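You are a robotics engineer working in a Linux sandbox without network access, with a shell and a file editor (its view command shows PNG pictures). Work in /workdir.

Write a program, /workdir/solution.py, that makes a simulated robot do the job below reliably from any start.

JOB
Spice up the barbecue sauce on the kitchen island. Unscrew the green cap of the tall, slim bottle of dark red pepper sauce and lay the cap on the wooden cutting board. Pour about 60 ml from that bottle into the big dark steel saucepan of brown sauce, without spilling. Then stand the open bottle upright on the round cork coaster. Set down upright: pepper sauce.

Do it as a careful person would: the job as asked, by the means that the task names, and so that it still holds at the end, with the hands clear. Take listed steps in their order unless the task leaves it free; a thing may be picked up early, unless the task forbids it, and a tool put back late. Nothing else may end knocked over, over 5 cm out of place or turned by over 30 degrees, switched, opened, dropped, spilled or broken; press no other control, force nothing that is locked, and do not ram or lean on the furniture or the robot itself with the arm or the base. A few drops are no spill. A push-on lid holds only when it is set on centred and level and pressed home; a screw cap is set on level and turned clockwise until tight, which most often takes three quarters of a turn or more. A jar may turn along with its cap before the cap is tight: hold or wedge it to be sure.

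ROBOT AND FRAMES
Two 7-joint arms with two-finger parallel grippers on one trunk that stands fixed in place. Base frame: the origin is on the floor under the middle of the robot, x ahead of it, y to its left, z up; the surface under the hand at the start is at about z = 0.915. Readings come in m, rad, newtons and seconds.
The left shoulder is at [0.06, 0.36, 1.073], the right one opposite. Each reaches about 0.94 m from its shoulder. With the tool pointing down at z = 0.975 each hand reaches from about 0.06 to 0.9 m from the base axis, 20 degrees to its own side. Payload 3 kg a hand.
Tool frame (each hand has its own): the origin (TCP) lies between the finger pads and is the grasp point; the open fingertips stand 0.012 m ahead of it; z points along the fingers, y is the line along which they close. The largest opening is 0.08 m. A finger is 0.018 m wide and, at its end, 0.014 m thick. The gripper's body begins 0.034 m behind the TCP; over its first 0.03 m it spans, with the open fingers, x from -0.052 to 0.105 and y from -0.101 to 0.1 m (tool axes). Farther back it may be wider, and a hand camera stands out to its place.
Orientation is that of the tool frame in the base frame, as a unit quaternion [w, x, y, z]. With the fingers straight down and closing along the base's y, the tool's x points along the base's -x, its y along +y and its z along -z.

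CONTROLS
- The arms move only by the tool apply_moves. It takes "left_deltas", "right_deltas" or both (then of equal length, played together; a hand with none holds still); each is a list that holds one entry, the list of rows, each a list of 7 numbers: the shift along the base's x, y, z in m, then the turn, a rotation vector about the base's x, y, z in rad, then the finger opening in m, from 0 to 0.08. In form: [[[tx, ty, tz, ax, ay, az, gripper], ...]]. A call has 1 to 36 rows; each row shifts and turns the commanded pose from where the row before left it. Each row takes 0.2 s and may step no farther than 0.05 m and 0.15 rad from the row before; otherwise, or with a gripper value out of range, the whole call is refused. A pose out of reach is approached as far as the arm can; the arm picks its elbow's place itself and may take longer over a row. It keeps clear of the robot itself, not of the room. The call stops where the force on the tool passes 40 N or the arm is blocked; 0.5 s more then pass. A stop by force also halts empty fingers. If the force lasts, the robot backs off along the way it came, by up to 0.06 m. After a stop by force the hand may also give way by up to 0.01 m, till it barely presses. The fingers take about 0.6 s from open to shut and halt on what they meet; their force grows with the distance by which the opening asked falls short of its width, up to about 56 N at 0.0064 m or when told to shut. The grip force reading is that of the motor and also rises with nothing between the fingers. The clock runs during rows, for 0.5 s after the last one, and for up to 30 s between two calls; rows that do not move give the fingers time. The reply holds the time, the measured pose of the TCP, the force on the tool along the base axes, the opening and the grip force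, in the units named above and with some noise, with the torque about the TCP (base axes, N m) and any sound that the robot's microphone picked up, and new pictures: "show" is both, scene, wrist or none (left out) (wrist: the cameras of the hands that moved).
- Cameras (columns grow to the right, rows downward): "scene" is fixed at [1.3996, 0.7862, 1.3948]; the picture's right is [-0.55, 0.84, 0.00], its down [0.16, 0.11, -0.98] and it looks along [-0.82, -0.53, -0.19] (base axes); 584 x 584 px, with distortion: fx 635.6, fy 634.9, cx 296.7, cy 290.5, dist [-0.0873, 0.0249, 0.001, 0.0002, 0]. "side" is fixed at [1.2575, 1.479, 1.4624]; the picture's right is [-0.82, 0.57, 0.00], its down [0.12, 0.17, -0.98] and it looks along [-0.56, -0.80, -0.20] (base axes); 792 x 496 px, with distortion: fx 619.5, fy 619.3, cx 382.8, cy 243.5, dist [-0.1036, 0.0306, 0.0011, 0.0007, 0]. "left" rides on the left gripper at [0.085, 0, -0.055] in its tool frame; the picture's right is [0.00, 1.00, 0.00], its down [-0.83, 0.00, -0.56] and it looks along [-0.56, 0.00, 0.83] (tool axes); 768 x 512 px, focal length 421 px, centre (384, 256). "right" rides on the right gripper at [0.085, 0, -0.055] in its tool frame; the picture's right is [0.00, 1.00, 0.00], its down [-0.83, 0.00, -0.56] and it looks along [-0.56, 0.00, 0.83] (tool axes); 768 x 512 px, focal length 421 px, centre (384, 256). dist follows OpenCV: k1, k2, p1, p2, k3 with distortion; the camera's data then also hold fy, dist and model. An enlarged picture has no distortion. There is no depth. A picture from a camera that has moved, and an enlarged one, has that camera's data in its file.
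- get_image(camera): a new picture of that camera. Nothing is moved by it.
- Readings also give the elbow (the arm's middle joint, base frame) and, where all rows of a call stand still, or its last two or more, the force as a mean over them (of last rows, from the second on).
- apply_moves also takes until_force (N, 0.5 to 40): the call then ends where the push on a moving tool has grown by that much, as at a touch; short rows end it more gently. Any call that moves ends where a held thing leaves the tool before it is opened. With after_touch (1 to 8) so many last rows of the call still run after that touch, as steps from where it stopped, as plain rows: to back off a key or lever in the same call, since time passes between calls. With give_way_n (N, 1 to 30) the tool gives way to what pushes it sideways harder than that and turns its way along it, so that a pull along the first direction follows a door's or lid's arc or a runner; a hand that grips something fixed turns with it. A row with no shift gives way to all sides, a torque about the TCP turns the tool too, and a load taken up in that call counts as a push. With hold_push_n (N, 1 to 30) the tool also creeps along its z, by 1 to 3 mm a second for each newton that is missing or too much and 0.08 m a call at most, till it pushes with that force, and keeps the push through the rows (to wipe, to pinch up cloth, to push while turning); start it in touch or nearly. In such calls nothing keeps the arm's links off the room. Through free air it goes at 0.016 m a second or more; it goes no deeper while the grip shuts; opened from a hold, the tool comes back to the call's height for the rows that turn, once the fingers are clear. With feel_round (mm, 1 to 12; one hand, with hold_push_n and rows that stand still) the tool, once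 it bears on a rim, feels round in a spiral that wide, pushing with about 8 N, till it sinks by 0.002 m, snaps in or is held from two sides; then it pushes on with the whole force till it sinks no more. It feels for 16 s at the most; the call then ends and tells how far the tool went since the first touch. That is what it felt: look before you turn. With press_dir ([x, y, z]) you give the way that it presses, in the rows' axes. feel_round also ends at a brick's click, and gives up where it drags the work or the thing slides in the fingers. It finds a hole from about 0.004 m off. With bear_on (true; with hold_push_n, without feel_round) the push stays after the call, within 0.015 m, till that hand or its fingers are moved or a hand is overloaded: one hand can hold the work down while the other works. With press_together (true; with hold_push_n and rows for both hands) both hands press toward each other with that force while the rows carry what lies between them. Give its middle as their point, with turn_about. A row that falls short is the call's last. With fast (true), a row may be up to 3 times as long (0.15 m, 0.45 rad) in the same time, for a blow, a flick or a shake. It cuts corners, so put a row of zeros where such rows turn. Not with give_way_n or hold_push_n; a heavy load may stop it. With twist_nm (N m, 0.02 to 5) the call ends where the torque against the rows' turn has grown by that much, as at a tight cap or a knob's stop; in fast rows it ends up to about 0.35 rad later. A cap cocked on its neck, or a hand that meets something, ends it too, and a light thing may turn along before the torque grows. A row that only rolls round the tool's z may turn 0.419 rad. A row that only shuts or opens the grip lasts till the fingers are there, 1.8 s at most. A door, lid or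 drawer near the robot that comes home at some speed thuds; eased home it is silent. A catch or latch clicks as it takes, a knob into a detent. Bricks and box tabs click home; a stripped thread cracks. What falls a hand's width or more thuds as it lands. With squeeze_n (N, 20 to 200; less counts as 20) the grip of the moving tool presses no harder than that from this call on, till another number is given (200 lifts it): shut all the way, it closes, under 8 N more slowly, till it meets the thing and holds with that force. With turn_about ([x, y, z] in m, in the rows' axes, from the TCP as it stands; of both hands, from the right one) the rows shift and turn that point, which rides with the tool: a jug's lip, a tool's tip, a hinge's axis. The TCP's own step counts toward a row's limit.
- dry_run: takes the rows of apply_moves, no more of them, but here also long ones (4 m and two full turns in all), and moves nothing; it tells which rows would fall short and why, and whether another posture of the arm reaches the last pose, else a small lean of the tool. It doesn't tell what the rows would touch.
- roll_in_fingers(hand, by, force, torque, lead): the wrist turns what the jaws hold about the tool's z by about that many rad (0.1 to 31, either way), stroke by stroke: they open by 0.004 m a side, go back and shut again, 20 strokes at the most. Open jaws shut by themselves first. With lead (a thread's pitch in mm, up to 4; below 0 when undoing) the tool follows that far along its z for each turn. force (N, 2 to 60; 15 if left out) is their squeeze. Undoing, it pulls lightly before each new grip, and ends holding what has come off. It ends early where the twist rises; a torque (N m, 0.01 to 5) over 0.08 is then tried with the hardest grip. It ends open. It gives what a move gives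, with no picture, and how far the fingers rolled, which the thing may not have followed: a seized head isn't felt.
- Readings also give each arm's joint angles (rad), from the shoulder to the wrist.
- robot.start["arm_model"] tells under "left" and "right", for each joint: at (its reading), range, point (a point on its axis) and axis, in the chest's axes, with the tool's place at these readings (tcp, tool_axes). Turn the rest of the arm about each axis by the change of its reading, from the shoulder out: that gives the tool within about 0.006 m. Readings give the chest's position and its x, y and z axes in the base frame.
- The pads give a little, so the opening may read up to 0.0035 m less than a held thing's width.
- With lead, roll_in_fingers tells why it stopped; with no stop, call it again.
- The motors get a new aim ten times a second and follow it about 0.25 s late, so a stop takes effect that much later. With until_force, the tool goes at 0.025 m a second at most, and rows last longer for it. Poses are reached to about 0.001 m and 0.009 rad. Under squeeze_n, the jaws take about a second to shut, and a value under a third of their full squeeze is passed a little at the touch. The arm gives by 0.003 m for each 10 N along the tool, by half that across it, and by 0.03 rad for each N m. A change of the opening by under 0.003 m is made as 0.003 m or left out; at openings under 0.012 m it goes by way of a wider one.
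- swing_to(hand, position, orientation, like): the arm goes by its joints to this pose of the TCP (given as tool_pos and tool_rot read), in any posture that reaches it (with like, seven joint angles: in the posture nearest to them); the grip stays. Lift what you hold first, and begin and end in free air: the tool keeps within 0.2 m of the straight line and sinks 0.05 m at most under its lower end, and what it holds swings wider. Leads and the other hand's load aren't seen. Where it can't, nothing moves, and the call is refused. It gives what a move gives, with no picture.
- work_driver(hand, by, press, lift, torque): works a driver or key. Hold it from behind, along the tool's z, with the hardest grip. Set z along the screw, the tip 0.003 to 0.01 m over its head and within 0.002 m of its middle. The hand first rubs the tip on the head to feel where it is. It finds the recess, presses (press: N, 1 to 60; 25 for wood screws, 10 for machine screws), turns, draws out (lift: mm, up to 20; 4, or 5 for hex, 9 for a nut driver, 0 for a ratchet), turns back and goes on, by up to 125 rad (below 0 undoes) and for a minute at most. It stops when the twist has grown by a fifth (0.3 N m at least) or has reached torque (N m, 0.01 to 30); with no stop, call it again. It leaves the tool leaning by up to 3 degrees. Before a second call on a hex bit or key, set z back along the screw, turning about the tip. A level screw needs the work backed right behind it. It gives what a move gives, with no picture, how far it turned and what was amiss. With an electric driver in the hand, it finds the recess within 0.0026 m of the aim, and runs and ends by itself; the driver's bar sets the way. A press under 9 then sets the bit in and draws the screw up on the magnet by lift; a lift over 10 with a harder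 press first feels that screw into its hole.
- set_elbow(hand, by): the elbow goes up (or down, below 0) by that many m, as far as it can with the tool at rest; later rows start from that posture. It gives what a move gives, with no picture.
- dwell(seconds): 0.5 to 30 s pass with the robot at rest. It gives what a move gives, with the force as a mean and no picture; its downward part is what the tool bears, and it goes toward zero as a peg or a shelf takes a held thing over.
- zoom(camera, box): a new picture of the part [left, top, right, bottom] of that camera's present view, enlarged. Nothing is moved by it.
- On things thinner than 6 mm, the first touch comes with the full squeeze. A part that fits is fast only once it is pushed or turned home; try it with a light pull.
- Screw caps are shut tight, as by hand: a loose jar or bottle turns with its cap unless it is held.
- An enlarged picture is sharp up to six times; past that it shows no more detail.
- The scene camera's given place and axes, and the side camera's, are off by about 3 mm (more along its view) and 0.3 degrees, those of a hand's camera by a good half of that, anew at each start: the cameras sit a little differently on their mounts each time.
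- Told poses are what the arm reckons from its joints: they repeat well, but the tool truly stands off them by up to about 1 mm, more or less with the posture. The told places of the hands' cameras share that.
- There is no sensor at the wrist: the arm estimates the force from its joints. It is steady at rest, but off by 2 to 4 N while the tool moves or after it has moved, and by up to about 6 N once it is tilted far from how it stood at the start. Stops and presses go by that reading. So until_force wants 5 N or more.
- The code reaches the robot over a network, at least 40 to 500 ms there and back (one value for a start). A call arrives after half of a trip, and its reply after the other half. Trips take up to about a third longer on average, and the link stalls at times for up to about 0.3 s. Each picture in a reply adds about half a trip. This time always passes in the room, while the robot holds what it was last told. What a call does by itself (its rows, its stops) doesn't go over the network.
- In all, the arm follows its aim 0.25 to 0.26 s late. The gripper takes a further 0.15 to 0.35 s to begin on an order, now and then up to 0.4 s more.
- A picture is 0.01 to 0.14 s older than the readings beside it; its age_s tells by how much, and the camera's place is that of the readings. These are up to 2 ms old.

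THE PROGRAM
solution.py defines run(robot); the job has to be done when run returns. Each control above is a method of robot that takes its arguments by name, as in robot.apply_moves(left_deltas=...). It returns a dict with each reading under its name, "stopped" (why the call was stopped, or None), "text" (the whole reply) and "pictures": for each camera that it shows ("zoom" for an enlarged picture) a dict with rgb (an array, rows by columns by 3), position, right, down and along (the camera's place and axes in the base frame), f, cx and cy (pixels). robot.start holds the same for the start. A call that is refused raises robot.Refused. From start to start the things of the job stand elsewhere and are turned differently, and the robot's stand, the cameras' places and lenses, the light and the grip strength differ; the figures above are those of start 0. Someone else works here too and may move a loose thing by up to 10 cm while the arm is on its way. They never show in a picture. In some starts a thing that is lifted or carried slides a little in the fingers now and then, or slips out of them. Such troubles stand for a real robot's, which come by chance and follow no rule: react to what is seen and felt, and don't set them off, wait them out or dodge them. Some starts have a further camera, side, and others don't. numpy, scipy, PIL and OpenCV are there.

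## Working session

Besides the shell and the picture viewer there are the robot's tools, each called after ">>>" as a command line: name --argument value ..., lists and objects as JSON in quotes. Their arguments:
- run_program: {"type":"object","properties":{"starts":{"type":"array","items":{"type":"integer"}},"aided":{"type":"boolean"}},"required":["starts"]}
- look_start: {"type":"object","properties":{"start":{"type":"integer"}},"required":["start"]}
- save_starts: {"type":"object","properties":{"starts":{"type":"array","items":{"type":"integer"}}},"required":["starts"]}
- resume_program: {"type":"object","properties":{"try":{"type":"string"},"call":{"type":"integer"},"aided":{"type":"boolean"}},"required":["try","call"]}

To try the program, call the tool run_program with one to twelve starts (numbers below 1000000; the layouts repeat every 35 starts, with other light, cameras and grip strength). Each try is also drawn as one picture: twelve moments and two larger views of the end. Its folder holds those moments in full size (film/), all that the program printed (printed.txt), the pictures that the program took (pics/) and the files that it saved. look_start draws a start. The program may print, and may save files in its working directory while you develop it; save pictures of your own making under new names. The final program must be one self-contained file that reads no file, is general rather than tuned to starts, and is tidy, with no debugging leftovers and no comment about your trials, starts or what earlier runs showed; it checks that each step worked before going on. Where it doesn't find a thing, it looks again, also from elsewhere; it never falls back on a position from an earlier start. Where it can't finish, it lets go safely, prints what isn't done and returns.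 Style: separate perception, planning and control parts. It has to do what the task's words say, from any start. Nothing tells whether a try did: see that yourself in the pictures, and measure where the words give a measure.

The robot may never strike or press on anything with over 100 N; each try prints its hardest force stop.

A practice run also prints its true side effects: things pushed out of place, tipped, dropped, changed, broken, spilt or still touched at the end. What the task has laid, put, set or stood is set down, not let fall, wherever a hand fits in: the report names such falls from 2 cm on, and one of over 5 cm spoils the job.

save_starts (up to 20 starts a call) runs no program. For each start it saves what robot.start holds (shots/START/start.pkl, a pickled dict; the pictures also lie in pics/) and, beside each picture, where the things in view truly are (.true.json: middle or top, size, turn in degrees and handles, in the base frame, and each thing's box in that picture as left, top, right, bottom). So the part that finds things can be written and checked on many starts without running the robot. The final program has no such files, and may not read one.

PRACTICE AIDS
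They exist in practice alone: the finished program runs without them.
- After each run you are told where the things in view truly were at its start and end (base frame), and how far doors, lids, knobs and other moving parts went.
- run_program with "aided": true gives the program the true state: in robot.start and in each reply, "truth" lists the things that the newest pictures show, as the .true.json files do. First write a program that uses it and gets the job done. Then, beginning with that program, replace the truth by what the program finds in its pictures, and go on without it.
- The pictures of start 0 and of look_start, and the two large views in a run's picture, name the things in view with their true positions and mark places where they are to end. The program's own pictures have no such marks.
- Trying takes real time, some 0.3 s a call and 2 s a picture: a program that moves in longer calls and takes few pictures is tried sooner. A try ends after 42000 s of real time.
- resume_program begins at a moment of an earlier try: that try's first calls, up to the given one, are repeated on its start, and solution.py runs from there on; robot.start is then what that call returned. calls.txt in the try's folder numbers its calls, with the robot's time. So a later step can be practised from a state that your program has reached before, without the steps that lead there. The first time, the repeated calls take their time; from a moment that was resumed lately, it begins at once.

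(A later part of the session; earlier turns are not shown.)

```bash
cd /workdir && cat src/b_see.py
```

```text
# ======================================================================================
# Perception
# ======================================================================================

class View:
    """A hand camera's picture, its colour maps, and the way between pixels and places."""

    def __init__(self, picture):
        self.eye = np.asarray(picture["position"], float)
        self.axes = np.array([picture["right"], picture["down"], picture["along"]], float)
        self.focal = picture["f"]
        self.middle = np.array([picture["cx"], picture["cy"]]) - 0.5
        self.colour = cv2.GaussianBlur(np.asarray(picture["rgb"], np.float32), (0, 0), 1.0)
        r, g, b = np.moveaxis(self.colour, 2, 0)
        total = r + g + b + 20
        self.green = np.clip((g - np.maximum(r, b)) / total / 0.06, 0, 1)
        self.red = np.clip((r - np.maximum(g, b) - 2 * np.maximum(g - b, 0)) / total / 0.2, 0, 1)
        self.pink = np.log((r + 8) / (g + 8))
        self.yellow = np.log((g + 8) / (b + 8))
        self.light = np.log(total)

    def project(self, places):
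        local = (places - self.eye) @ self.axes.T
        return self.middle + self.focal * local[..., :2] / np.maximum(local[..., 2:], 1e-3)

    def on_plane(self, pixel, z):
        ray = np.append((pixel - self.middle) / self.focal, 1.0) @ self.axes
        return self.eye + ray * (z - self.eye[2]) / min(ray[2], -1e-3)

    @staticmethod
    def sample(field, pixels):
        """A colour map's values at a table of pixels; NaN outside the picture."""
        return cv2.remap(field, pixels.astype(np.float32), None, cv2.INTER_LINEAR,
                         borderMode=cv2.BORDER_CONSTANT, borderValue=(np.nan,) * 3)


def ring(radius, height, count=48):
    angles = np.linspace(0, 2 * np.pi, count, endpoint=False)
    return np.stack([radius * np.cos(angles), radius * np.sin(angles), np.full(count, height)], 1)


def solid(*rings):
    """The points of a round thing, given as (radius, height) pairs."""
    return np.concatenate([ring(radius, height) for radius, height in rings])


CAPPED_TOP = solid((0.0152, 0.207), (0.0177, 0.222), (CAP_R, CAP_TOP_H - 0.001))
OPEN_TOP = solid((0.0152, 0.2075), (0.0173, 0.222), (0.0173, 0.223))
LOOSE_CAP = solid((CAP_R, 0.0), (CAP_R, CAP_HEIGHT - 0.001))
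COASTER = solid((COASTER_R, 0.0), (COASTER_R, -0.004))
SLEEVE = solid((0.0180, SLEEVE_H), (0.0154, 0.207))


def outline(view, body, placed, count=90):
    """Evenly spaced points of a convex body along its outline, and the outward normals there."""
    pixels = view.project(placed)
    hull = cv2.convexHull(pixels.astype(np.float32), returnPoints=False)[:, 0]
    following = np.roll(hull, -1)
    sides = pixels[following] - pixels[hull]
    lengths = np.linalg.norm(sides, axis=1)
    ends = np.cumsum(lengths)
    along = (np.arange(count) + 0.5) / count * ends[-1]
    side = np.searchsorted(ends, along)
    rest = ((ends[side] - along) / lengths[side])[:, None]
    normals = sides[side] @ [[0, -1], [1, 0]] / lengths[side, None]
    return rest * body[hull[side]] + (1 - rest) * body[following[side]], normals


def edges_near(view, field, pixels, normals, reach, least):
    """How far along each normal a colour map falls most; NaN where it falls by too little."""
    steps = np.arange(-reach - 2, reach + 2.1, 0.5)
    probes = pixels[:, None] + steps[:, None] * normals[:, None]
    profile, colours, steps = view.sample(field, probes), view.sample(view.colour, probes), steps[4:-4]
    fall = np.nan_to_num(profile[:, :-8] - profile[:, 8:])
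    change = np.nan_to_num(np.linalg.norm(colours[:, 3:-5] - colours[:, 5:-3], axis=2))
    change *= abs(steps - steps[fall.argmax(1), None]) <= 2.5
    weight = np.maximum(change - 0.7 * change.max(1, keepdims=True), 0)
    offsets = (weight * steps).sum(1) / (weight.sum(1) + 1e-9)
    return np.where(fall.max(1) > least, offsets, np.nan), np.isfinite(profile[:, len(steps) // 2 + 4])


Fit = namedtuple("Fit", "values support")


def fit_outlines(view, parts, place, start, leeway, reaches=(10, 5, 3), least=0.35):
    """Move bodies till their outlines lie on the edges of their colour maps.

    parts are (colour map, body) pairs; place(values, points) puts a body's points in the room, and
    leeway tells how far each value may be expected to lie from its start. The support is the share
    of the outlines in the picture that ends on an edge.
    """
    values = start = np.asarray(start, float)
    for reach in reaches:
        marks, normals, targets, visible = [], [], [], 0
        for field, body in parts:
            points, outward = outline(view, body, place(values, body))
            pixels = view.project(place(values, points))
            offsets, inside = edges_near(view, field, pixels, outward, reach, least)
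            found = np.isfinite(offsets)
            marks.append(points[found])
            normals.append(outward[found])
            targets.append((pixels + offsets[:, None] * outward)[found])
            visible += inside.sum()
        marks, normals, targets = map(np.concatenate, (marks, normals, targets))
        if len(marks) < 10:
            return Fit(values, 0.0)

        def misses(v):
            return ((view.project(place(v, marks)) - targets) * normals).sum(1)

        def costs(v):
            return np.append(reach / 3 * np.arctan(misses(v) * 3 / reach), (v - start) / leeway)

        values = least_squares(costs, values, x_scale=leeway).x
    return Fit(values, (abs(misses(values)) < 1.5).sum() / visible)


def shifted(values, points):
    return points + values


def find_green(view, body, z):
    """Where a green body stands whose heights count from z, or None."""
    _, _, stats, centres = cv2.connectedComponentsWithStats((view.green > 0.5).astype(np.uint8))
    best = Fit(None, 0.45)
    for area, centre in zip(stats[1:, cv2.CC_STAT_AREA], centres[1:]):
        if area < 60:
            continue
        start = at_height(view.on_plane(centre, z + body[:, 2].mean() + 0.003), z)
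        expected = cv2.contourArea(cv2.convexHull(view.project(start + body).astype(np.float32)))
        if 0.25 * expected < area < 1.6 * expected:
            reach = max(round(0.25 * np.sqrt(expected)), 6)
            fit = fit_outlines(view, [(view.green, body)], shifted, start, [0.05, 0.05, 1e-4],
                               (reach, reach // 2, 3))
            best = max(best, fit, key=lambda f: f.support)
    return best.values


def edge_score(view, field, inner, outer):
    """For each row of paired points, by how much a colour map is higher at the inner ones."""
    fall = view.sample(field, view.project(inner)) - view.sample(field, view.project(outer))
    return np.nan_to_num(fall).mean(1)


def find_sleeve(view, foot, axis):
    """The middle of the red sleeve's lower edge, for a bottle near the expected foot and axis."""
    frame = Rotation.align_vectors([axis], [UP])[0].as_matrix()
    body = (SLEEVE - SLEEVE_H * UP) @ frame.T
    fits = [fit_outlines(view, [(view.red, body)], shifted, foot + (SLEEVE_H - drop) * axis,
                         [0.01, 0.01, 0.02], (40, 20, 10, 5, 3))
            for drop in (-0.003, 0.002, 0.008, 0.015, 0.025)]
    return max(fits, key=lambda fit: fit.support)


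def find_sauce_surface(view, sleeve, axis):
    """The middle of the sauce's surface in an upright bottle, from its far edge."""
    levels = np.arange(0.04, SLEEVE_H - 0.005, 0.0005)
    centres = sleeve + (levels - SLEEVE_H)[:, None] * axis
    circle = ring(1.0, 0.0, 96)
    far = circle[circle @ unit(at_height(sleeve - view.eye, 0)) > 0.1]
    edge = centres[:, None] + bore_at(levels)[:, None, None] * far
    level = levels[edge_score(view, view.red, edge - 0.002 * UP, edge + 0.002 * UP).argmax()]
    fit = Fit(sleeve + (level - SLEEVE_H) * axis, 0.0)
    for reaches in ((16, 8), (6, 3)):
        level = SLEEVE_H - (sleeve - fit.values) @ axis
        fit = fit_outlines(view, [(view.red, ring(bore_at(level), 0.0, 96))], shifted, fit.values,
                           [0.003, 0.003, 0.01], reaches)
    return fit


class Plan:
    """A level plane in front of the robot as a view shows it, laid out as a map in x and y."""

    STEP = 0.003

    def __init__(self, view, z):
        x, y = np.meshgrid(np.arange(0.05, 1.0, self.STEP), np.arange(-0.8, 0.8, self.STEP), indexing="ij")
        self.view = view
        self.places = np.stack([x, y, np.full(x.shape, z)], 2)
        self.pixels = view.project(self.places)

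    def map(self, field):
        return self.view.sample(field, self.pixels)

    def slopes(self, field, soft):
        """The way a colour map rises, as complex numbers x + iy that near 1 in size past a soft slope."""
        along_x, along_y = np.gradient(cv2.GaussianBlur(self.map(field), (0, 0), 0.7))
        slope = np.nan_to_num(along_x + 1j * along_y)
        return slope / (abs(slope) + soft)

    def match(self, slopes, points, ways):
        """For each place, how well the slopes at these offsets from it agree with the ways."""
        cells = np.round(points[:, :2] / self.STEP).astype(int)
        size = abs(cells).max()
        kernel = np.zeros((2 * size + 1, 2 * size + 1), complex)
        np.add.at(kernel, tuple((size - cells).T), np.conj(ways) / len(ways))
        return fftconvolve(slopes, kernel, "same").real

    def peaks(self, score, count):
        """The best places of a score, well apart from each other."""
        score = score.copy()
        for _ in range(count):
            cell = np.unravel_index(score.argmax(), score.shape)
            yield Fit(self.places[cell], score[cell])
            score[self.distance(self.places[cell]) < 0.03] = -1

    def distance(self, place):
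        return np.linalg.norm(self.places[..., :2] - place[:2], axis=2)


def inward(circle):
    return -np.exp(1j * np.arctan2(circle[:, 1], circle[:, 0]))


def middling(values):
    values = values[np.isfinite(values)]
    return np.median(values) if values.size else np.nan


def find_coaster(view):
    """The middle of the coaster's top, or None: a disc of its size with the even hue of cork."""
    plan = Plan(view, COASTER_Z)
    circle = ring(COASTER_R, 0.0, 90)
    score = plan.match(plan.slopes(view.pink + view.yellow, 0.03), circle, inward(circle))
    pink, yellow = plan.map(view.pink), plan.map(view.yellow)
    best = Fit(None, 0.4)
    for peak in plan.peaks(score, 8):
        border = abs(plan.distance(peak.values) - (COASTER_R - 0.008)) < 0.003
        hue = middling(pink[border]), middling(yellow[border])
        if not (0.2 < hue[0] < 0.55 and -0.12 < hue[1] - hue[0] < 0.14):
            continue
        cork = np.clip(1.5 - np.hypot(view.pink - hue[0], view.yellow - hue[1]) / 0.1, 0, 1)
        if (plan.map(cork)[border] > 0.9).mean() > 0.5:
            fit = fit_outlines(view, [(cork, COASTER)], shifted, peak.values, [0.01, 0.01, 1e-4], (6, 3))
            best = max(best, fit, key=lambda f: f.support)
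    return best.values


def find_pan(view):
    """The middle of the saucepan's rim, or None: a circle of its size round olive brown sauce."""
    plan = Plan(view, PAN_RIM_Z)
    circle = ring(PAN_R, 0.0, 120)
    slopes = plan.slopes(view.light, 0.05)
    score = plan.match(slopes ** 2 / (abs(slopes) + 1e-9), circle, inward(circle) ** 2)
    sauce = plan.map(view.yellow - view.pink) > 0.1
    for fit in plan.peaks(score, 3):
        if fit.support > 0.42 and sauce[plan.distance(fit.values) < PAN_R].mean() > 0.25:
            return fit.values
    return None


Board = namedtuple("Board", "middle yaw support")


def find_board(view, before=None):
    """The cutting board, or None: a rectangle of its size, pinker than the counter.

    Where it was seen before, it is sought only as far from there as someone might have moved it.
    """
    plan = Plan(view, BOARD_Z)
    slopes = plan.slopes(view.pink, 0.01)
    ways = np.repeat([1, 1j, -1, -1j], 60)
    edge = ways * (0.5 + 1j * np.tile(np.linspace(-0.47, 0.47, 60), 4))
    edge = edge.real * BOARD_SIZE[0] + 1j * edge.imag * BOARD_SIZE[1]
    yaws = np.arange(-90, 90, 2) if before is None else before.yaw + np.arange(-10, 11, 2)
    allowed = 1 if before is None else plan.distance(before.middle) < 0.11
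    best = Board(None, 0.0, 0.28)
    for yaw in yaws:
        spin = np.exp(1j * np.radians(yaw))
        points = np.stack([(edge * spin).real, (edge * spin).imag], 1)
        fit = next(plan.peaks(plan.match(slopes, points, -ways * spin) * allowed, 1))
        best = max(best, Board(fit.values, yaw, fit.support), key=lambda b: b.support)
    return None if best.middle is None else best


def map_bare_board(view, board):
    """The board's plane: its places, and how far each is from the board's edge and the things on it."""
    plan = Plan(view, BOARD_Z)
    local = (plan.places - board.middle) @ turn(UP, board.yaw)
    bare = (abs(local[..., :2]) < BOARD_SIZE / 2).all(2)
    maps = [(plan.map(field), leeway) for field, leeway in
            ((view.light, 0.8), (view.yellow, 0.1), (view.pink, 0.09))]
    lit = bare & (maps[0][0] > middling(maps[0][0][bare]) - 0.2)
    for values, leeway in maps:
        bare &= abs(cv2.GaussianBlur(values, (0, 0), 0.7) - middling(values[lit])) < leeway
    room = cv2.distanceTransform(bare.astype(np.uint8), cv2.DIST_L2, 5) * Plan.STEP
    return plan.places[bare], room[bare]
```

```bash
cd /workdir && cat src/c_plan.py
```

```text
# ======================================================================================
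# Planning
# ======================================================================================

Pose = namedtuple("Pose", "place axes")

ROW_SECONDS = 0.2
CAMERA_IN_TOOL = np.array([0.085, 0.0, -0.055])
CAMERA_LEAN = 34.0
TRAVEL_Z = 1.40
HANDOVER = np.array([0.38, -0.05, TRAVEL_Z])
HANDOVER_HEADING = -110.0
CAP_GRIP_H = 0.240
BODY_GRIP_H = 0.104
NECK_GRIP_H = 0.239


def pointing_down(yaw=0.0, pitch=0.0):
    """Tool axes with the fingers down and the camera facing the yaw; pitch tips its view downward."""
    return turn(UP, yaw) @ turn([0, 1, 0], 180 + pitch)


def pointing_level(heading, roll=0.0):
    """Tool axes with the fingers level along the heading and, before the roll, the camera on top."""
    return turn(UP, heading) @ turn([0, 1, 0], 90) @ turn(UP, 180 + roll)


def bearing(origin, target):
    return float(np.degrees(np.arctan2(target[1] - origin[1], target[0] - origin[0])))


def within_reach(side, place, reach):
    """The place, drawn in toward the shoulder till it lies no farther out than the reach."""
    share = min(1.0, reach / flat_distance(SHOULDER[side], place))
    return at_height(SHOULDER[side] + share * (place - SHOULDER[side]), place[2])


def survey_poses(side):
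    """Poses high over the counter from which a hand's camera covers its side of the island."""
    places = {"right": [(0.33, -0.12), (0.42, -0.30), (0.30, -0.36), (0.42, -0.02)],
              "left": [(0.40, 0.28), (0.50, 0.36), (0.33, 0.45), (0.45, 0.20)]}[side]
    return [Pose(at_height(place, TRAVEL_Z), pointing_down(0, 20)) for place in places]


def view_pose(side, target, yaw, z=TRAVEL_Z, reach=0.5):
    """A pose as nearly over the target as the arm reaches, with the target clear of the fingers."""
    place = within_reach(side, at_height(target, z), reach)
    pitch = 0.0
    for _ in range(3):
        sight = (target - place - pointing_down(yaw, pitch) @ CAMERA_IN_TOOL) @ turn(UP, yaw)
        pitch = np.clip(CAMERA_LEAN - 6 - np.degrees(np.arctan2(sight[0], -sight[2])), -25, 22)
    return Pose(place, pointing_down(yaw, pitch))


def view_poses(side, target, yaw, **limits):
    """The best pose to see a target from, and others beside it."""
    across = turn(UP, yaw)[:, 1]
    poses = [view_pose(side, target, yaw, **limits)]
    for sideways, back in ((-0.08, 0.0), (0.06, 0.05), (0.0, 0.12)):
        shift = sideways * across - back * turn(UP, yaw)[:, 0]
        poses.append(Pose(poses[0].place + shift, poses[0].axes))
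    return poses


def rows_between(start, end, opening, pace, spin):
    shift = end.place - start.place
    rotation = Rotation.from_matrix(end.axes @ start.axes.T).as_rotvec()
    count = int(np.ceil(max(np.linalg.norm(shift) / pace, np.degrees(np.linalg.norm(rotation)) / spin, 1)))
    return [[*(shift / count).tolist(), *(rotation / count).tolist(), opening]] * count


def choose_cap_spot(places, room, pan):
    """A bare place on the board with room for the fingers, away from the pan and near the right arm."""
    from_pan = np.linalg.norm((places - pan)[:, :2], axis=1)
    from_arm = np.linalg.norm((places - SHOULDER["right"])[:, :2], axis=1)
    merit = 4 * np.minimum(room, 0.036) + 2 * np.minimum(from_pan, 0.2) - 0.3 * from_arm
    usable = (room > CAP_R + 0.006) & (from_pan > 0.16)
    return places[np.where(usable, merit, -np.inf).argmax()] if usable.any() else None


def cap_laying_axes(spot, pan):
    """The hand broadside to the pan, leaning back as far as the arm needs to reach the spot."""
    outward = bearing(SHOULDER["right"], spot)
    yaw = np.clip(bearing(spot, pan), outward - 30, outward + 30)
    lean = np.degrees(max(0.0, flat_distance(SHOULDER["right"], spot) - 0.765) / 0.207)
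    return turn(turn(UP, outward)[:, 1], -lean) @ pointing_down(yaw)


def coaster_axes(coaster):
    """The hand turned so that it passes between the tall things round the coaster."""
    return pointing_down(np.interp(flat_distance(SHOULDER["right"], coaster), [0.22, 0.3], [-55, -30]))


class PourPath:
    """Poses of the left hand that tip the bottle from beyond the pan till its lip is over the middle."""

    def __init__(self, pan, lip_from_grip):
        for self.heading in range(-75, -20, 5):
            self.place = pan + turn(UP, self.heading)[:, 1] * (lip_from_grip + 0.016)
            wrist = self.place - 0.207 * turn(UP, self.heading)[:, 0]
            if flat_distance(SHOULDER["left"], wrist) < 0.70:
                break

    def pose(self, tilt):
        over_rim = np.interp(tilt, [0, 50, 78], [0.183, 0.133, 0.078])
        return Pose(self.place + over_rim * UP, pointing_level(self.heading, tilt))


def volume_upright(level):
    heights = np.linspace(GLASS_H[0], level, 300)
    return 1e6 * np.pi * np.mean(bore_at(heights) ** 2) * (level - GLASS_H[0])


def volume_tilted(tilt, head=0.0):
    """What the bottle holds at a tilt when the sauce stands by the head over its lip."""
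    heights = np.linspace(GLASS_H[0], LIP_H, 300)
    bore, angle = bore_at(heights), np.radians(tilt)
    depth = ((LIP_H - heights) * np.cos(angle) + head) / np.sin(angle) - bore[-1]
    wet = np.clip(depth / bore, -1, 1)
    areas = bore ** 2 * (np.arcsin(wet) + wet * np.sqrt(1 - wet ** 2) + np.pi / 2)
    return 1e6 * areas.mean() * (LIP_H - GLASS_H[0])


class Flow:
    """How the thick sauce runs over the lip; the rate is corrected by each portion that is measured."""

    def __init__(self):
        self.rate = 0.58

    @staticmethod
    def brink(volume):
        """The tilt at which the sauce reaches the lip."""
        return brentq(lambda tilt: volume_tilted(tilt) - volume, 30, 110)

    def tilts(self, volume, most):
        """The tilt in each row of one portion: over the brink, a hold, and back."""
        dry = self.brink(volume) - 4
        return [*np.linspace(dry, most, 6), *[most] * 14, *np.linspace(most, dry - 4, 5)[1:], *[dry - 4] * 5]

    @staticmethod
    def poured(volume, tilts, rate):
        left = volume
        for tilt in tilts:
            if left > volume_tilted(tilt):
                head = brentq(lambda h: volume_tilted(tilt, h) - left, 0, 0.2)
                left -= rate * (1e3 * head) ** 1.5 * ROW_SECONDS
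        return volume - left

    def plan(self, volume, amount):
        """The tilts that should pour this amount."""
        brink = self.brink(volume)
        options = [self.tilts(volume, brink + over) for over in np.arange(0.5, 8.1, 0.1)]
        return min(options, key=lambda tilts: abs(self.poured(volume, tilts, self.rate) - amount))

    def learn(self, volume, tilts, amount):
        rates = self.rate * np.geomspace(0.6, 1.8, 40)
        self.rate = min(rates, key=lambda rate: abs(self.poured(volume, tilts, rate) - amount))
```

```bash
cd /workdir && cat src/d_act.py; cat my/spy.py; cat my/ev.py
```

```text
# ======================================================================================
# Control
# ======================================================================================

OPEN = 0.08
ATTEMPTS = 5


class Stuck(Exception):
    """A step of the job can't be done."""


class Hand:
    """One arm with its gripper and camera. It keeps track of the pose that it was last told."""

    def __init__(self, robot, side, readings):
        self.robot, self.side, self.readings = robot, side, readings
        self.aim = self.pose
        self.opening = OPEN

    @property
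    def pose(self):
        w, x, y, z = self.readings[f"{self.side}_tool_rot"]
        return Pose(np.array(self.readings[f"{self.side}_tool_pos"]), Rotation.from_quat([x, y, z, w]).as_matrix())

    @property
    def wrist_angle(self):
        return np.degrees(self.readings[f"{self.side}_joint angles"][6])

    def holds(self, radius):
        """Whether the shut fingers stand as far apart as a round thing of this radius is wide."""
        return self.opening == 0 and -0.005 < self.readings[f"{self.side}_width"] - 2 * radius < 0.003

    def look(self):
        return View(self.robot.get_image(camera=self.side)["pictures"][self.side])

    def play(self, rows, **options):
        """Run rows; tell whether all of them ran."""
        for first in range(0, len(rows), 36):
            deltas = {f"{self.side}_deltas": [rows[first:first + 36]]}
            self.readings.update(self.robot.apply_moves(**deltas, **options))
            if self.readings["stopped"]:
                self.aim = self.pose
                return False
        return True

    def move(self, *poses, pace=0.03, spin=7.0, **options):
        """Go through the poses in straight lines; tell whether the hand got to the last."""
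        rows = []
        for pose in poses:
            rows += rows_between(self.aim, pose, self.opening, pace, spin)
            self.aim = pose
        return self.play(rows, **options) and np.linalg.norm(self.pose.place - self.aim.place) < 0.012

    def go(self, *poses, **options):
        if not self.move(*poses, **options):
            raise Stuck(f"the {self.side} arm didn't get where it was sent ({self.readings['stopped']})")

    def at(self, z):
        """The present aim at another height."""
        return Pose(at_height(self.aim.place, z), self.aim.axes)

    def back(self, distance):
        """The present aim, drawn back along the fingers."""
        return Pose(self.aim.place - distance * self.aim.axes[:, 2], self.aim.axes)

    def grip(self, opening):
        self.opening = opening
        self.play([[0, 0, 0, 0, 0, 0, opening]])

    def unscrew(self):
        """Turn what the fingers hold anticlockwise; tell whether it came off."""
        self.readings.update(self.robot.roll_in_fingers(hand=self.side, by=-12, force=40, torque=2, lead=-3))
        self.aim = self.pose
        return "come off" in (self.readings["stopped"] or "")

    def wait(self, seconds):
        self.readings.update(self.robot.dwell(seconds=seconds))


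class Job:
    """The steps of the job, and what is known of the things between them."""

    def __init__(self, robot):
        readings = dict(robot.start)
        self.left, self.right = Hand(robot, "left", readings), Hand(robot, "right", readings)
        self.bottle = self.coaster = self.board = self.pan = None
        self.level = None
        self.poured = 0.0

    @staticmethod
    def search(hand, poses, finder, name):
        """Look from one pose after the other till the finder finds its thing."""
        for pose in poses:
            if pose is hand.aim or hand.move(pose, pace=0.02):
                found = finder(hand.look())
                if found is not None:
                    return found
        raise Stuck(f"the {name} wasn't found")

    def survey(self):
        left, right = self.left, self.right
        self.board = self.search(left, survey_poses("left"), find_board, "cutting board")
        views = view_poses("left", self.board.middle, 0)
        self.board = self.search(left, views, find_board, "cutting board")
        self.pan = self.search(left, views + survey_poses("left"), find_pan, "saucepan")
        self.coaster = self.search(right, survey_poses("right"), find_coaster, "coaster")
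        left.go(Pose(np.array([0.46, 0.28, 1.36]), pointing_down(70)),
                Pose(np.array([0.47, 0.20, 1.30]), pointing_level(HANDOVER_HEADING)))

    def lift_bottle(self):
        right = self.right

        def find(view):
            return find_green(view, CAPPED_TOP, COUNTER_Z)

        for _ in range(ATTEMPTS):
            foot = self.search(right, survey_poses("right"), find, "pepper sauce")
            for height in (0.08, 0.025, 0.025, 0.025):
                right.go(Pose(foot + (CAP_TOP_H + height) * UP, pointing_down()))
                foot, before = find(right.look()), foot
                if foot is None or height < 0.08 and flat_distance(foot, before) < 0.003:
                    break
            if foot is not None and right.move(Pose(foot + CAP_GRIP_H * UP, pointing_down()), until_force=8):
                right.look()
                right.grip(0)
                if right.holds(CAP_R):
                    self.bottle = foot
                    right.look()
                    right.go(right.back(0.02), pace=0.005)
                    right.look()
                    if right.holds(CAP_R):
                        right.go(right.at(1.28), pace=0.02)
                        right.look()
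                        if right.holds(CAP_R):
                            return
            right.grip(OPEN)
            right.go(right.at(1.28))
        raise Stuck("the bottle couldn't be picked up")

    def pass_to_left(self):
        left, right = self.left, self.right
        right.go(Pose(within_reach("right", right.at(TRAVEL_Z).place, 0.5), pointing_down()),
                 Pose(HANDOVER, pointing_down()), pace=0.02)
        right.look()
        if not right.holds(CAP_R):
            raise Stuck("the bottle slipped out of the fingers")
        axes = pointing_level(HANDOVER_HEADING)
        foot = HANDOVER - CAP_GRIP_H * UP
        left.go(Pose(foot + (BODY_GRIP_H + 0.02) * UP - 0.06 * axes[:, 2], axes))
        view = left.look()
        sleeve = find_sleeve(view, foot, UP)
        surface = find_sauce_surface(view, sleeve.values, unit(HANDOVER - sleeve.values))
        grip = at_height(foot, sleeve.values[2] - SLEEVE_H + BODY_GRIP_H)
        left.go(Pose(grip - 0.05 * axes[:, 2], axes))
        left.go(Pose(grip - 0.002 * axes[:, 2], axes), until_force=8)
        left.grip(0)
        if not left.holds(BODY_R):
            raise Stuck("the left hand didn't get hold of the bottle")
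        self.gauge()

    def gauge(self):
        """The volume in the upright bottle in the left hand; notes where its lip is in the hand."""
        left = self.left
        for _ in range(3):
            place, axes = left.pose
            view = left.look()
            sleeve = find_sleeve(view, place - BODY_GRIP_H * axes[:, 0], axes[:, 0])
            surface = find_sauce_surface(view, sleeve.values, axes[:, 0])
            if sleeve.support > 0.4 and surface.support > 0.25:
                self.sleeve_in_hand = (sleeve.values - place) @ axes
                self.level = SLEEVE_H - np.linalg.norm(sleeve.values - surface.values)
                return volume_upright(self.level)
            left.wait(1.5)
        raise Stuck("the sauce's level couldn't be read")

    def unscrew_cap(self):
        left, right = self.left, self.right
        wound = right.wrist_angle
        if not any(right.unscrew() for _ in range(3)):
            raise Stuck("the cap didn't come off")
        right.grip(0)
        right.go(right.back(0.035), until_force=10)
        right.look()
        if not right.holds(CAP_R):
            raise Stuck("the cap isn't in the fingers")
        left.go(left.back(0.12), Pose(np.array([0.56, 0.45, 1.27]), pointing_level(-75)), pace=0.02)
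        left.look()
        wound -= right.wrist_angle
        right.go(Pose(HANDOVER, turn(UP, -wound / 2) @ right.aim.axes), Pose(HANDOVER, pointing_down()))

    def lay_cap(self):
        right = self.right
        yaw = bearing(SHOULDER["right"], self.board.middle)

        def find_spot(view):
            self.board = find_board(view, self.board) or self.board
            pan = find_pan(view)
            self.pan = self.pan if pan is None else pan
            return choose_cap_spot(*map_bare_board(view, self.board), self.pan)

        views = view_poses("right", self.board.middle, yaw, z=1.33, reach=0.54)
        spot = self.search(right, views, find_spot, "bare place on the board")
        axes = cap_laying_axes(spot, self.pan)
        right.go(Pose(spot + 0.17 * UP, axes))
        right.look()
        right.go(right.at(BOARD_Z + 0.04))
        right.move(right.at(BOARD_Z + 0.003), until_force=5)
        right.grip(0.055)
        right.go(right.at(BOARD_Z + 0.17))
        cap = find_green(right.look(), LOOSE_CAP, BOARD_Z)
        right.opening = OPEN
        right.go(views[0])
        if cap is None:
            raise Stuck("the cap wasn't seen on the board")

    def pour(self):
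        left, right = self.left, self.right
        flow = Flow()
        full = self.gauge()
        path = PourPath(self.pan, self.sleeve_in_hand[0] + LIP_H - SLEEVE_H)
        left.go(path.pose(0), pace=0.02)
        left.wait(2)
        full = volume = self.gauge()
        for portion in range(6):
            views = view_poses("right", self.pan, bearing(SHOULDER["right"], self.pan), z=1.33, reach=0.5)
            self.pan = self.search(right, views, find_pan, "saucepan")
            path = PourPath(self.pan, self.sleeve_in_hand[0] + LIP_H - SLEEVE_H)
            tilts = flow.plan(volume, (PORTION - self.poured) * (0.6 if portion == 0 else 1.0))
            left.go(*[path.pose(tilt) for tilt in (0, 25, 50, tilts[0])], pace=0.02, spin=6)
            left.go(*[path.pose(tilt) for tilt in tilts])
            left.go(*[path.pose(tilt) for tilt in (50, 25, 0)], pace=0.02, spin=6)
            left.wait(2)
            before, volume = volume, self.gauge()
            self.poured = full - volume
            print(f"poured {self.poured:.0f} ml")
            if self.poured > PORTION - 4:
                return
            flow.learn(before, tilts, before - volume)
        raise Stuck(f"only {self.poured:.0f} ml were poured")

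    def pass_to_right(self):
        left, right = self.left, self.right
        right.go(Pose(HANDOVER + 0.05 * UP, pointing_down()))
        axes = pointing_level(HANDOVER_HEADING)
        grip = Pose(HANDOVER - (NECK_GRIP_H - SLEEVE_H + self.sleeve_in_hand[0]) * UP, axes)
        left.go(Pose(grip.place - 0.15 * axes[:, 2], axes), grip, pace=0.02)
        foot = find_green(right.look(), OPEN_TOP, HANDOVER[2] - NECK_GRIP_H)
        if foot is None:
            raise Stuck("the bottle's neck wasn't found")
        right.go(Pose(foot + (NECK_GRIP_H + 0.035) * UP, pointing_down()))
        right.look()
        right.go(Pose(foot + NECK_GRIP_H * UP, pointing_down()), until_force=8)
        right.grip(0)
        if not right.holds(NECK_R):
            raise Stuck("the right hand didn't get hold of the neck")
        right.look()
        left.grip(OPEN)
        right.look()
        left.go(left.back(0.15))
        right.look()

    def stand_bottle(self):
        right = self.right
        axes = coaster_axes(self.coaster)
        over = within_reach("right", at_height(self.coaster, TRAVEL_Z) + [0, 0.06, 0], 0.5)
        right.go(Pose(over, axes), pace=0.02)
        for height in (0.03, 0.03, 0.012):
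            seen = find_coaster(right.look())
            self.coaster = self.coaster if seen is None else seen
            right.go(Pose(at_height(self.coaster, min(right.aim.place[2], 1.36)), axes),
                     Pose(self.coaster + (NECK_GRIP_H + height) * UP, axes), pace=0.02)
        right.move(right.back(-0.03), until_force=5)
        right.look()
        right.grip(OPEN)
        right.go(right.at(1.28))
        find_green(right.look(), OPEN_TOP, COASTER_Z)


def run(robot):
    job = Job(robot)
    try:
        job.survey()
        job.lift_bottle()
        job.pass_to_left()
        job.unscrew_cap()
        job.lay_cap()
        job.pour()
        job.pass_to_right()
        job.stand_bottle()
    except (Stuck, robot.Refused) as why:
        print(f"Not finished: {why}")


# ---------------- development wrapper (not part of the final program) ----------------
import pickle, inspect, time as _time, traceback
np.set_printoptions(precision=4, suppress=True, linewidth=250, legacy='1.25')
def _log(*a):
    with open('log.txt', 'a') as f: print(*a, file=f)
def _caller():
    names = [f.function for f in inspect.stack()[2:9]]
    steps = [n for n in names if n in Job.__dict__ and n not in ('search', '__init__')]
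    return '.'.join(steps[::-1]) or names[0]
class _Spy:
    def __init__(s, robot):
        s.r = robot; s.start = {k: v for k, v in robot.start.items() if k != 'truth'}; s.Refused = robot.Refused
        s.T = {}; s.st = dict(robot.start); s.n = 0; s.calls = 0; s.see(robot.start)
    def see(s, r):
        for t in r.get('truth', []):
            n = t['name']
            if n == 'lid': n = 'cap' if t['size'][2] == .03 else 'lid'
            old = s.T.get(n)
            if old and n in ('cork coaster', 'steel saucepan', 'wooden cutting board', 'tomato', 'wooden spoon', 'whiskey bottle', 'glass measuring jug') and np.abs(np.array(old['centre']) - t['centre']).max() > .003: _log('!!! MOVED', n, old['centre'], t['centre'])
            s.T[n] = t
    def pose(s, h):
        w, x, y, z = s.st[h + '_tool_rot']; return np.array(s.st[h + '_tool_pos']), Rotation.from_quat([x, y, z, w]).as_matrix()
    def __getattr__(s, name):
        def call(**k):
            r = getattr(s.r, name)(**k); s.see(r); s.calls += 1; who = _caller()
            if name == 'get_image':
                c = k['camera']; p = dict(r['pictures'][c]); p['rgb'] = cv2.imencode('.png', p['rgb'])[1]; s.n += 1
                seen = [t['name'] for t in r.get('truth', [])]
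                pickle.dump(dict(pic=p, cam=c, T=dict(s.T), seen=seen, pose={h: s.pose(h) for h in ('left', 'right')}, width={h: s.st[h + '_width'] for h in ('left', 'right')}), open(f'd_{s.n:02d}_{who}.pkl', 'wb'))
                b = s.T.get('pepper sauce bottle'); extra = ''
                if b and 'pepper sauce bottle' in seen:
                    pp, R = s.pose(c); extra = f"bottle {b['centre']} tilt {b.get('tilt')} inhand {np.round((np.array(b['centre']) - pp) @ R * 1e3)}"
                if 'cap' in s.T and 'lid' in seen: pp, R = s.pose(c); extra += f" cap {np.round((np.array(s.T['cap']['centre']) - pp) @ R * 1e3)} t{s.T['cap'].get('tilt')}"
                _log(f'   #{s.calls} pic{s.n} {c} {who}', extra)
            else:
                s.st.update(r); st = s.st
                h = k.get('hand') or ('right' if 'right_deltas' in k else 'left')
                heard = [l for l in st['text'].split('\n') if 'sound' in l or 'heard' in l or 'micro' in l or 'rolled' in l or 'strokes' in l or 'short' in l]
                _log(f"#{s.calls} {st['time_s']:6.1f} {who} {name[:5]} {h[0]} p{st[h + '_tool_pos']} q{np.round(st[h + '_joint angles'], 2).tolist()} F{st[h + '_ft_force']} w{st[h + '_width']} g{st[h + '_finger_force']} {st['stopped'] or ''}", *heard)
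            return {k: v for k, v in r.items() if k != 'truth'}
        return call
def _wrap(name, owner=None):
    f = getattr(owner, name) if owner else globals()[name]
    def g(*a, **k):
        r = f(*a, **k); _log('      ', name, '->', r if name != 'plan' else (a[1:], a[0].rate, max(r))); return r
    setattr(owner, name, g) if owner else globals().__setitem__(name, g)
for _n in [n for n in list(globals()) if n.startswith(('find_', 'choose_'))]: _wrap(_n)
_wrap('gauge', Job); _wrap('plan', Flow)
_run = run
def run(robot):
    try: _run(_Spy(robot))
    except Exception: _log(traceback.format_exc()); raise
import sys,pickle,glob,numpy as np,cv2
np.set_printoptions(precision=4,suppress=True,linewidth=200,legacy='1.25')
exec(''.join(open(f'/workdir/src/{n}.py').read() for n in ('a_head','b_see','c_plan')))
def load(f):
    d=pickle.load(open(f,'rb'))
    if d['pic']['rgb'].ndim<3: d['pic']['rgb']=cv2.imdecode(d['pic']['rgb'],1)
    return d,View(d['pic'])
def draw(im,view,pts,col=(0,255,255)):
    h=cv2.convexHull((view.project(pts)*16).astype(np.int32)); cv2.polylines(im,[h],True,col,1,cv2.LINE_AA,4)
def bgr(d): return np.ascontiguousarray(d['pic']['rgb'][...,::-1])
def sheet(ims,cols,w=None,out='/workdir/my/t.png'):
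    if w: ims=[cv2.resize(i,(w,w*i.shape[0]//i.shape[1]),interpolation=cv2.INTER_AREA) for i in ims]
    ims=list(ims)
    while len(ims)%cols: ims.append(ims[0]*0)
    cv2.imwrite(out,np.vstack([np.hstack(ims[i:i+cols]) for i in range(0,len(ims),cols)]))
def pan_true(d):
    t=d['T']['steel saucepan']; a=np.radians(t['yaw']); return np.array(t['centre'][:2])-.0835*np.array([np.cos(a),np.sin(a)])
```

```bash
cd /workdir; ls runs; ls runs/010_start0; cat my/flow.py; ls my
```

```text
# plan: right hand picks bottle by cap (top-down) -> H=(.38,-.05,1.40) -> left side grasp (psi=-110, h=.10) -> roll_in_fingers(by=-12,force=40,torque=2,lead=-3)
# -> cap on board (right) -> left pours by roll (+z tool), level measured by LEFT own camera (ellipse) -> handover back (neck, top-down right) -> coaster
# bottle: r .029 to h .138, sleeve bottom h .179 r .0183, yellow ring .207, collar .222 r .0177, neck r .0148, lip .253, cap .226-.256 r .0175
# my/lib.py = experiment lib, my/vol.py = volume model, my/tile.py out cols w files, my/ak.py = analytic IK + clutter model
# commanded pose persists between calls: track it. avoid right q7 limit (yaw -80..247 at H)
003_start0
004_start0
005_start0
006_start0
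007_start0
008_start0
009_start1
009_start22
009_start3
009_start30
010_start0
010_start1
010_start2
010_start4
010_start5
010_start6
calls.txt
d_01_survey.pkl
d_02_survey.pkl
d_03_survey.pkl
d_04_survey.pkl
d_05_lift_bottle.pkl
d_06_lift_bottle.pkl
d_07_lift_bottle.pkl
d_08_lift_bottle.pkl
d_09_lift_bottle.pkl
d_10_lift_bottle.pkl
d_11_lift_bottle.pkl
d_12_pass_to_left.pkl
d_13_pass_to_left.pkl
d_14_pass_to_left.gauge.pkl
d_15_unscrew_cap.pkl
d_16_unscrew_cap.pkl
d_17_lay_cap.pkl
d_18_lay_cap.pkl
d_19_lay_cap.pkl
film
film.png
log.txt
pics
printed.txt
solution.py
exec(open('/workdir/my/ev.py').read())
import re
def data(pat):
    D=[]
    for f in sorted(glob.glob(pat)):
        L=[l for l in open(f) if 'plan ->' in l or 'gauge ->' in l]; k=0
        for a,b in zip(L,L[1:]):
            if 'plan' in a and 'gauge' in b:
                (V0,amt),rate,th=eval(a.split('->')[1]); D.append((f[5:-8],k,V0,th,V0-float(b.split('->')[1]),amt)); k+=1
    return D
TH=np.arange(60,100,.25); HD=np.linspace(-.002,.04,85); TAB=np.array([[volume_tilted(t,h) for h in HD] for t in TH])
def head(t,V):
    i=min(int((t-60)/.25),len(TH)-2); w=(t-TH[i])/.25
    return np.interp(V,TAB[i]*(1-w)+TAB[i+1]*w,HD)*1e3
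def sim(V0,tilts,k,n,h0,dth=0):
    V=V0
    for t in tilts:
        V-=k*max(head(max(t+dth,60),V)-h0,0)**n*.2
    return V0-V
if __name__=='__main__':
    D=data(sys.argv[1]); F=Flow(); S=[(V0,F.tilts(V0,th),a) for _,_,V0,th,a,_ in D]
    old=[(V0,list(np.linspace(77,th+.15,5))+[th+.15]*21,V0-V1) for V0,V1,th in((354.6,303.4,83.35),(303.4,262,85.3),(294.6,280.6,83.35),(280.6,245.5,85.3),(357.3,297.4,83.35),(297.4,250.4,85.3),(340,298,83.35),(298,256,85.3))]
    for x0,free in (([.5,1.5,0,0],[0,2]),([.5,1.5,0,0],[0,1]),([.5,1.5,0,0],[0,1,2]),([.5,1.5,0,0],[0,1,2,3])):
        def P(x): p=np.array(x0,float); p[free]=x; return p
        r=least_squares(lambda x:[sim(V0,t,*P(x))-a for V0,t,a in S],np.array(x0)[free]); print(P(r.x),np.round(r.fun,1),'old',np.round([sim(V0,t,*P(r.x))-a for V0,t,a in old],1))
    for d in D: print(d[0],d[1],'V0 %.0f th %.1f got %.1f aim %.1f'%d[2:],'brink %.1f head %.1f'%(F.brink(d[2]),head(d[3],d[2])))
ak.py
clean.py
dview.py
e1.py
e2.py
e3.py
e4.py
e5.py
ev.py
flow.py
kin.py
lib.py
mk.sh
sc0.png
sc1.png
sc2.png
scan.py
scan2.py
scan3.py
sd.png
spy.py
t.png
t1.py
t2.py
t3.py
t4.py
t5.py
t6.py
tile.py
vol.py
```

View /workdir/start0/pics/000_scene.png

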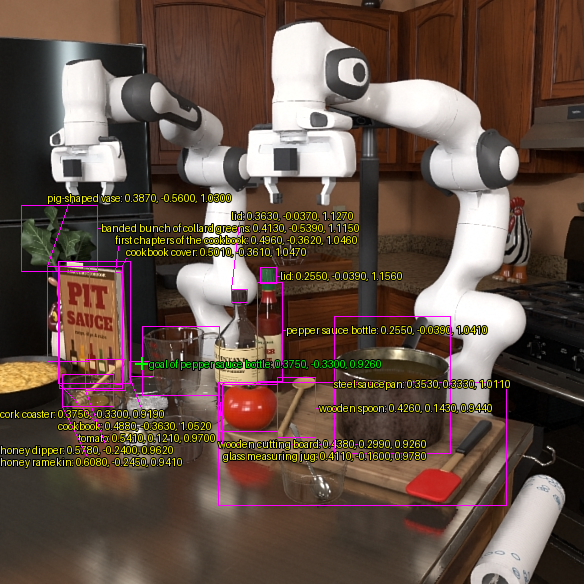

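```bash
cd /workdir && ls runs/010_start*/d_*lay_cap* runs/010_start*/d_01* runs/010_start*/d_02*; cat my/dview.py; python my/dview.py my/t.png 3 520 runs/010_start{0,1,5,6}/d_*lay_cap*
```

```text
runs/010_start0/d_01_survey.pkl
runs/010_start0/d_02_survey.pkl
runs/010_start0/d_17_lay_cap.pkl
runs/010_start0/d_18_lay_cap.pkl
runs/010_start0/d_19_lay_cap.pkl
runs/010_start1/d_01_survey.pkl
runs/010_start1/d_02_survey.pkl
runs/010_start1/d_17_lay_cap.pkl
runs/010_start1/d_18_lay_cap.pkl
runs/010_start1/d_19_lay_cap.pkl
runs/010_start2/d_01_survey.pkl
runs/010_start2/d_02_survey.pkl
runs/010_start2/d_17_lay_cap.pkl
runs/010_start2/d_18_lay_cap.pkl
runs/010_start2/d_19_lay_cap.pkl
runs/010_start4/d_01_survey.pkl
runs/010_start4/d_02_survey.pkl
runs/010_start5/d_01_survey.pkl
runs/010_start5/d_02_survey.pkl
runs/010_start5/d_23_lay_cap.pkl
runs/010_start5/d_24_lay_cap.pkl
runs/010_start5/d_25_lay_cap.pkl
runs/010_start6/d_01_survey.pkl
runs/010_start6/d_02_survey.pkl
runs/010_start6/d_17_lay_cap.pkl
runs/010_start6/d_18_lay_cap.pkl
runs/010_start6/d_19_lay_cap.pkl
import sys,pickle,cv2,numpy as np
out,cols,w=sys.argv[1],int(sys.argv[2]),int(sys.argv[3]); ims=[]
for f in sys.argv[4:]:
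    im=pickle.load(open(f,'rb'))['pic']['rgb']; im=(cv2.imdecode(im,1) if im.ndim<3 else im)[...,::-1]; im=cv2.resize(im,(w,w*2//3),interpolation=cv2.INTER_AREA)
    cv2.putText(im,f.replace('runs/','').replace('.pkl',''),(3,14),0,0.45,(0,255,0),1); ims.append(im)
while len(ims)%cols: ims.append(ims[0]*0)
cv2.imwrite(out,np.vstack([np.hstack(ims[i:i+cols]) for i in range(0,len(ims),cols)]))
```

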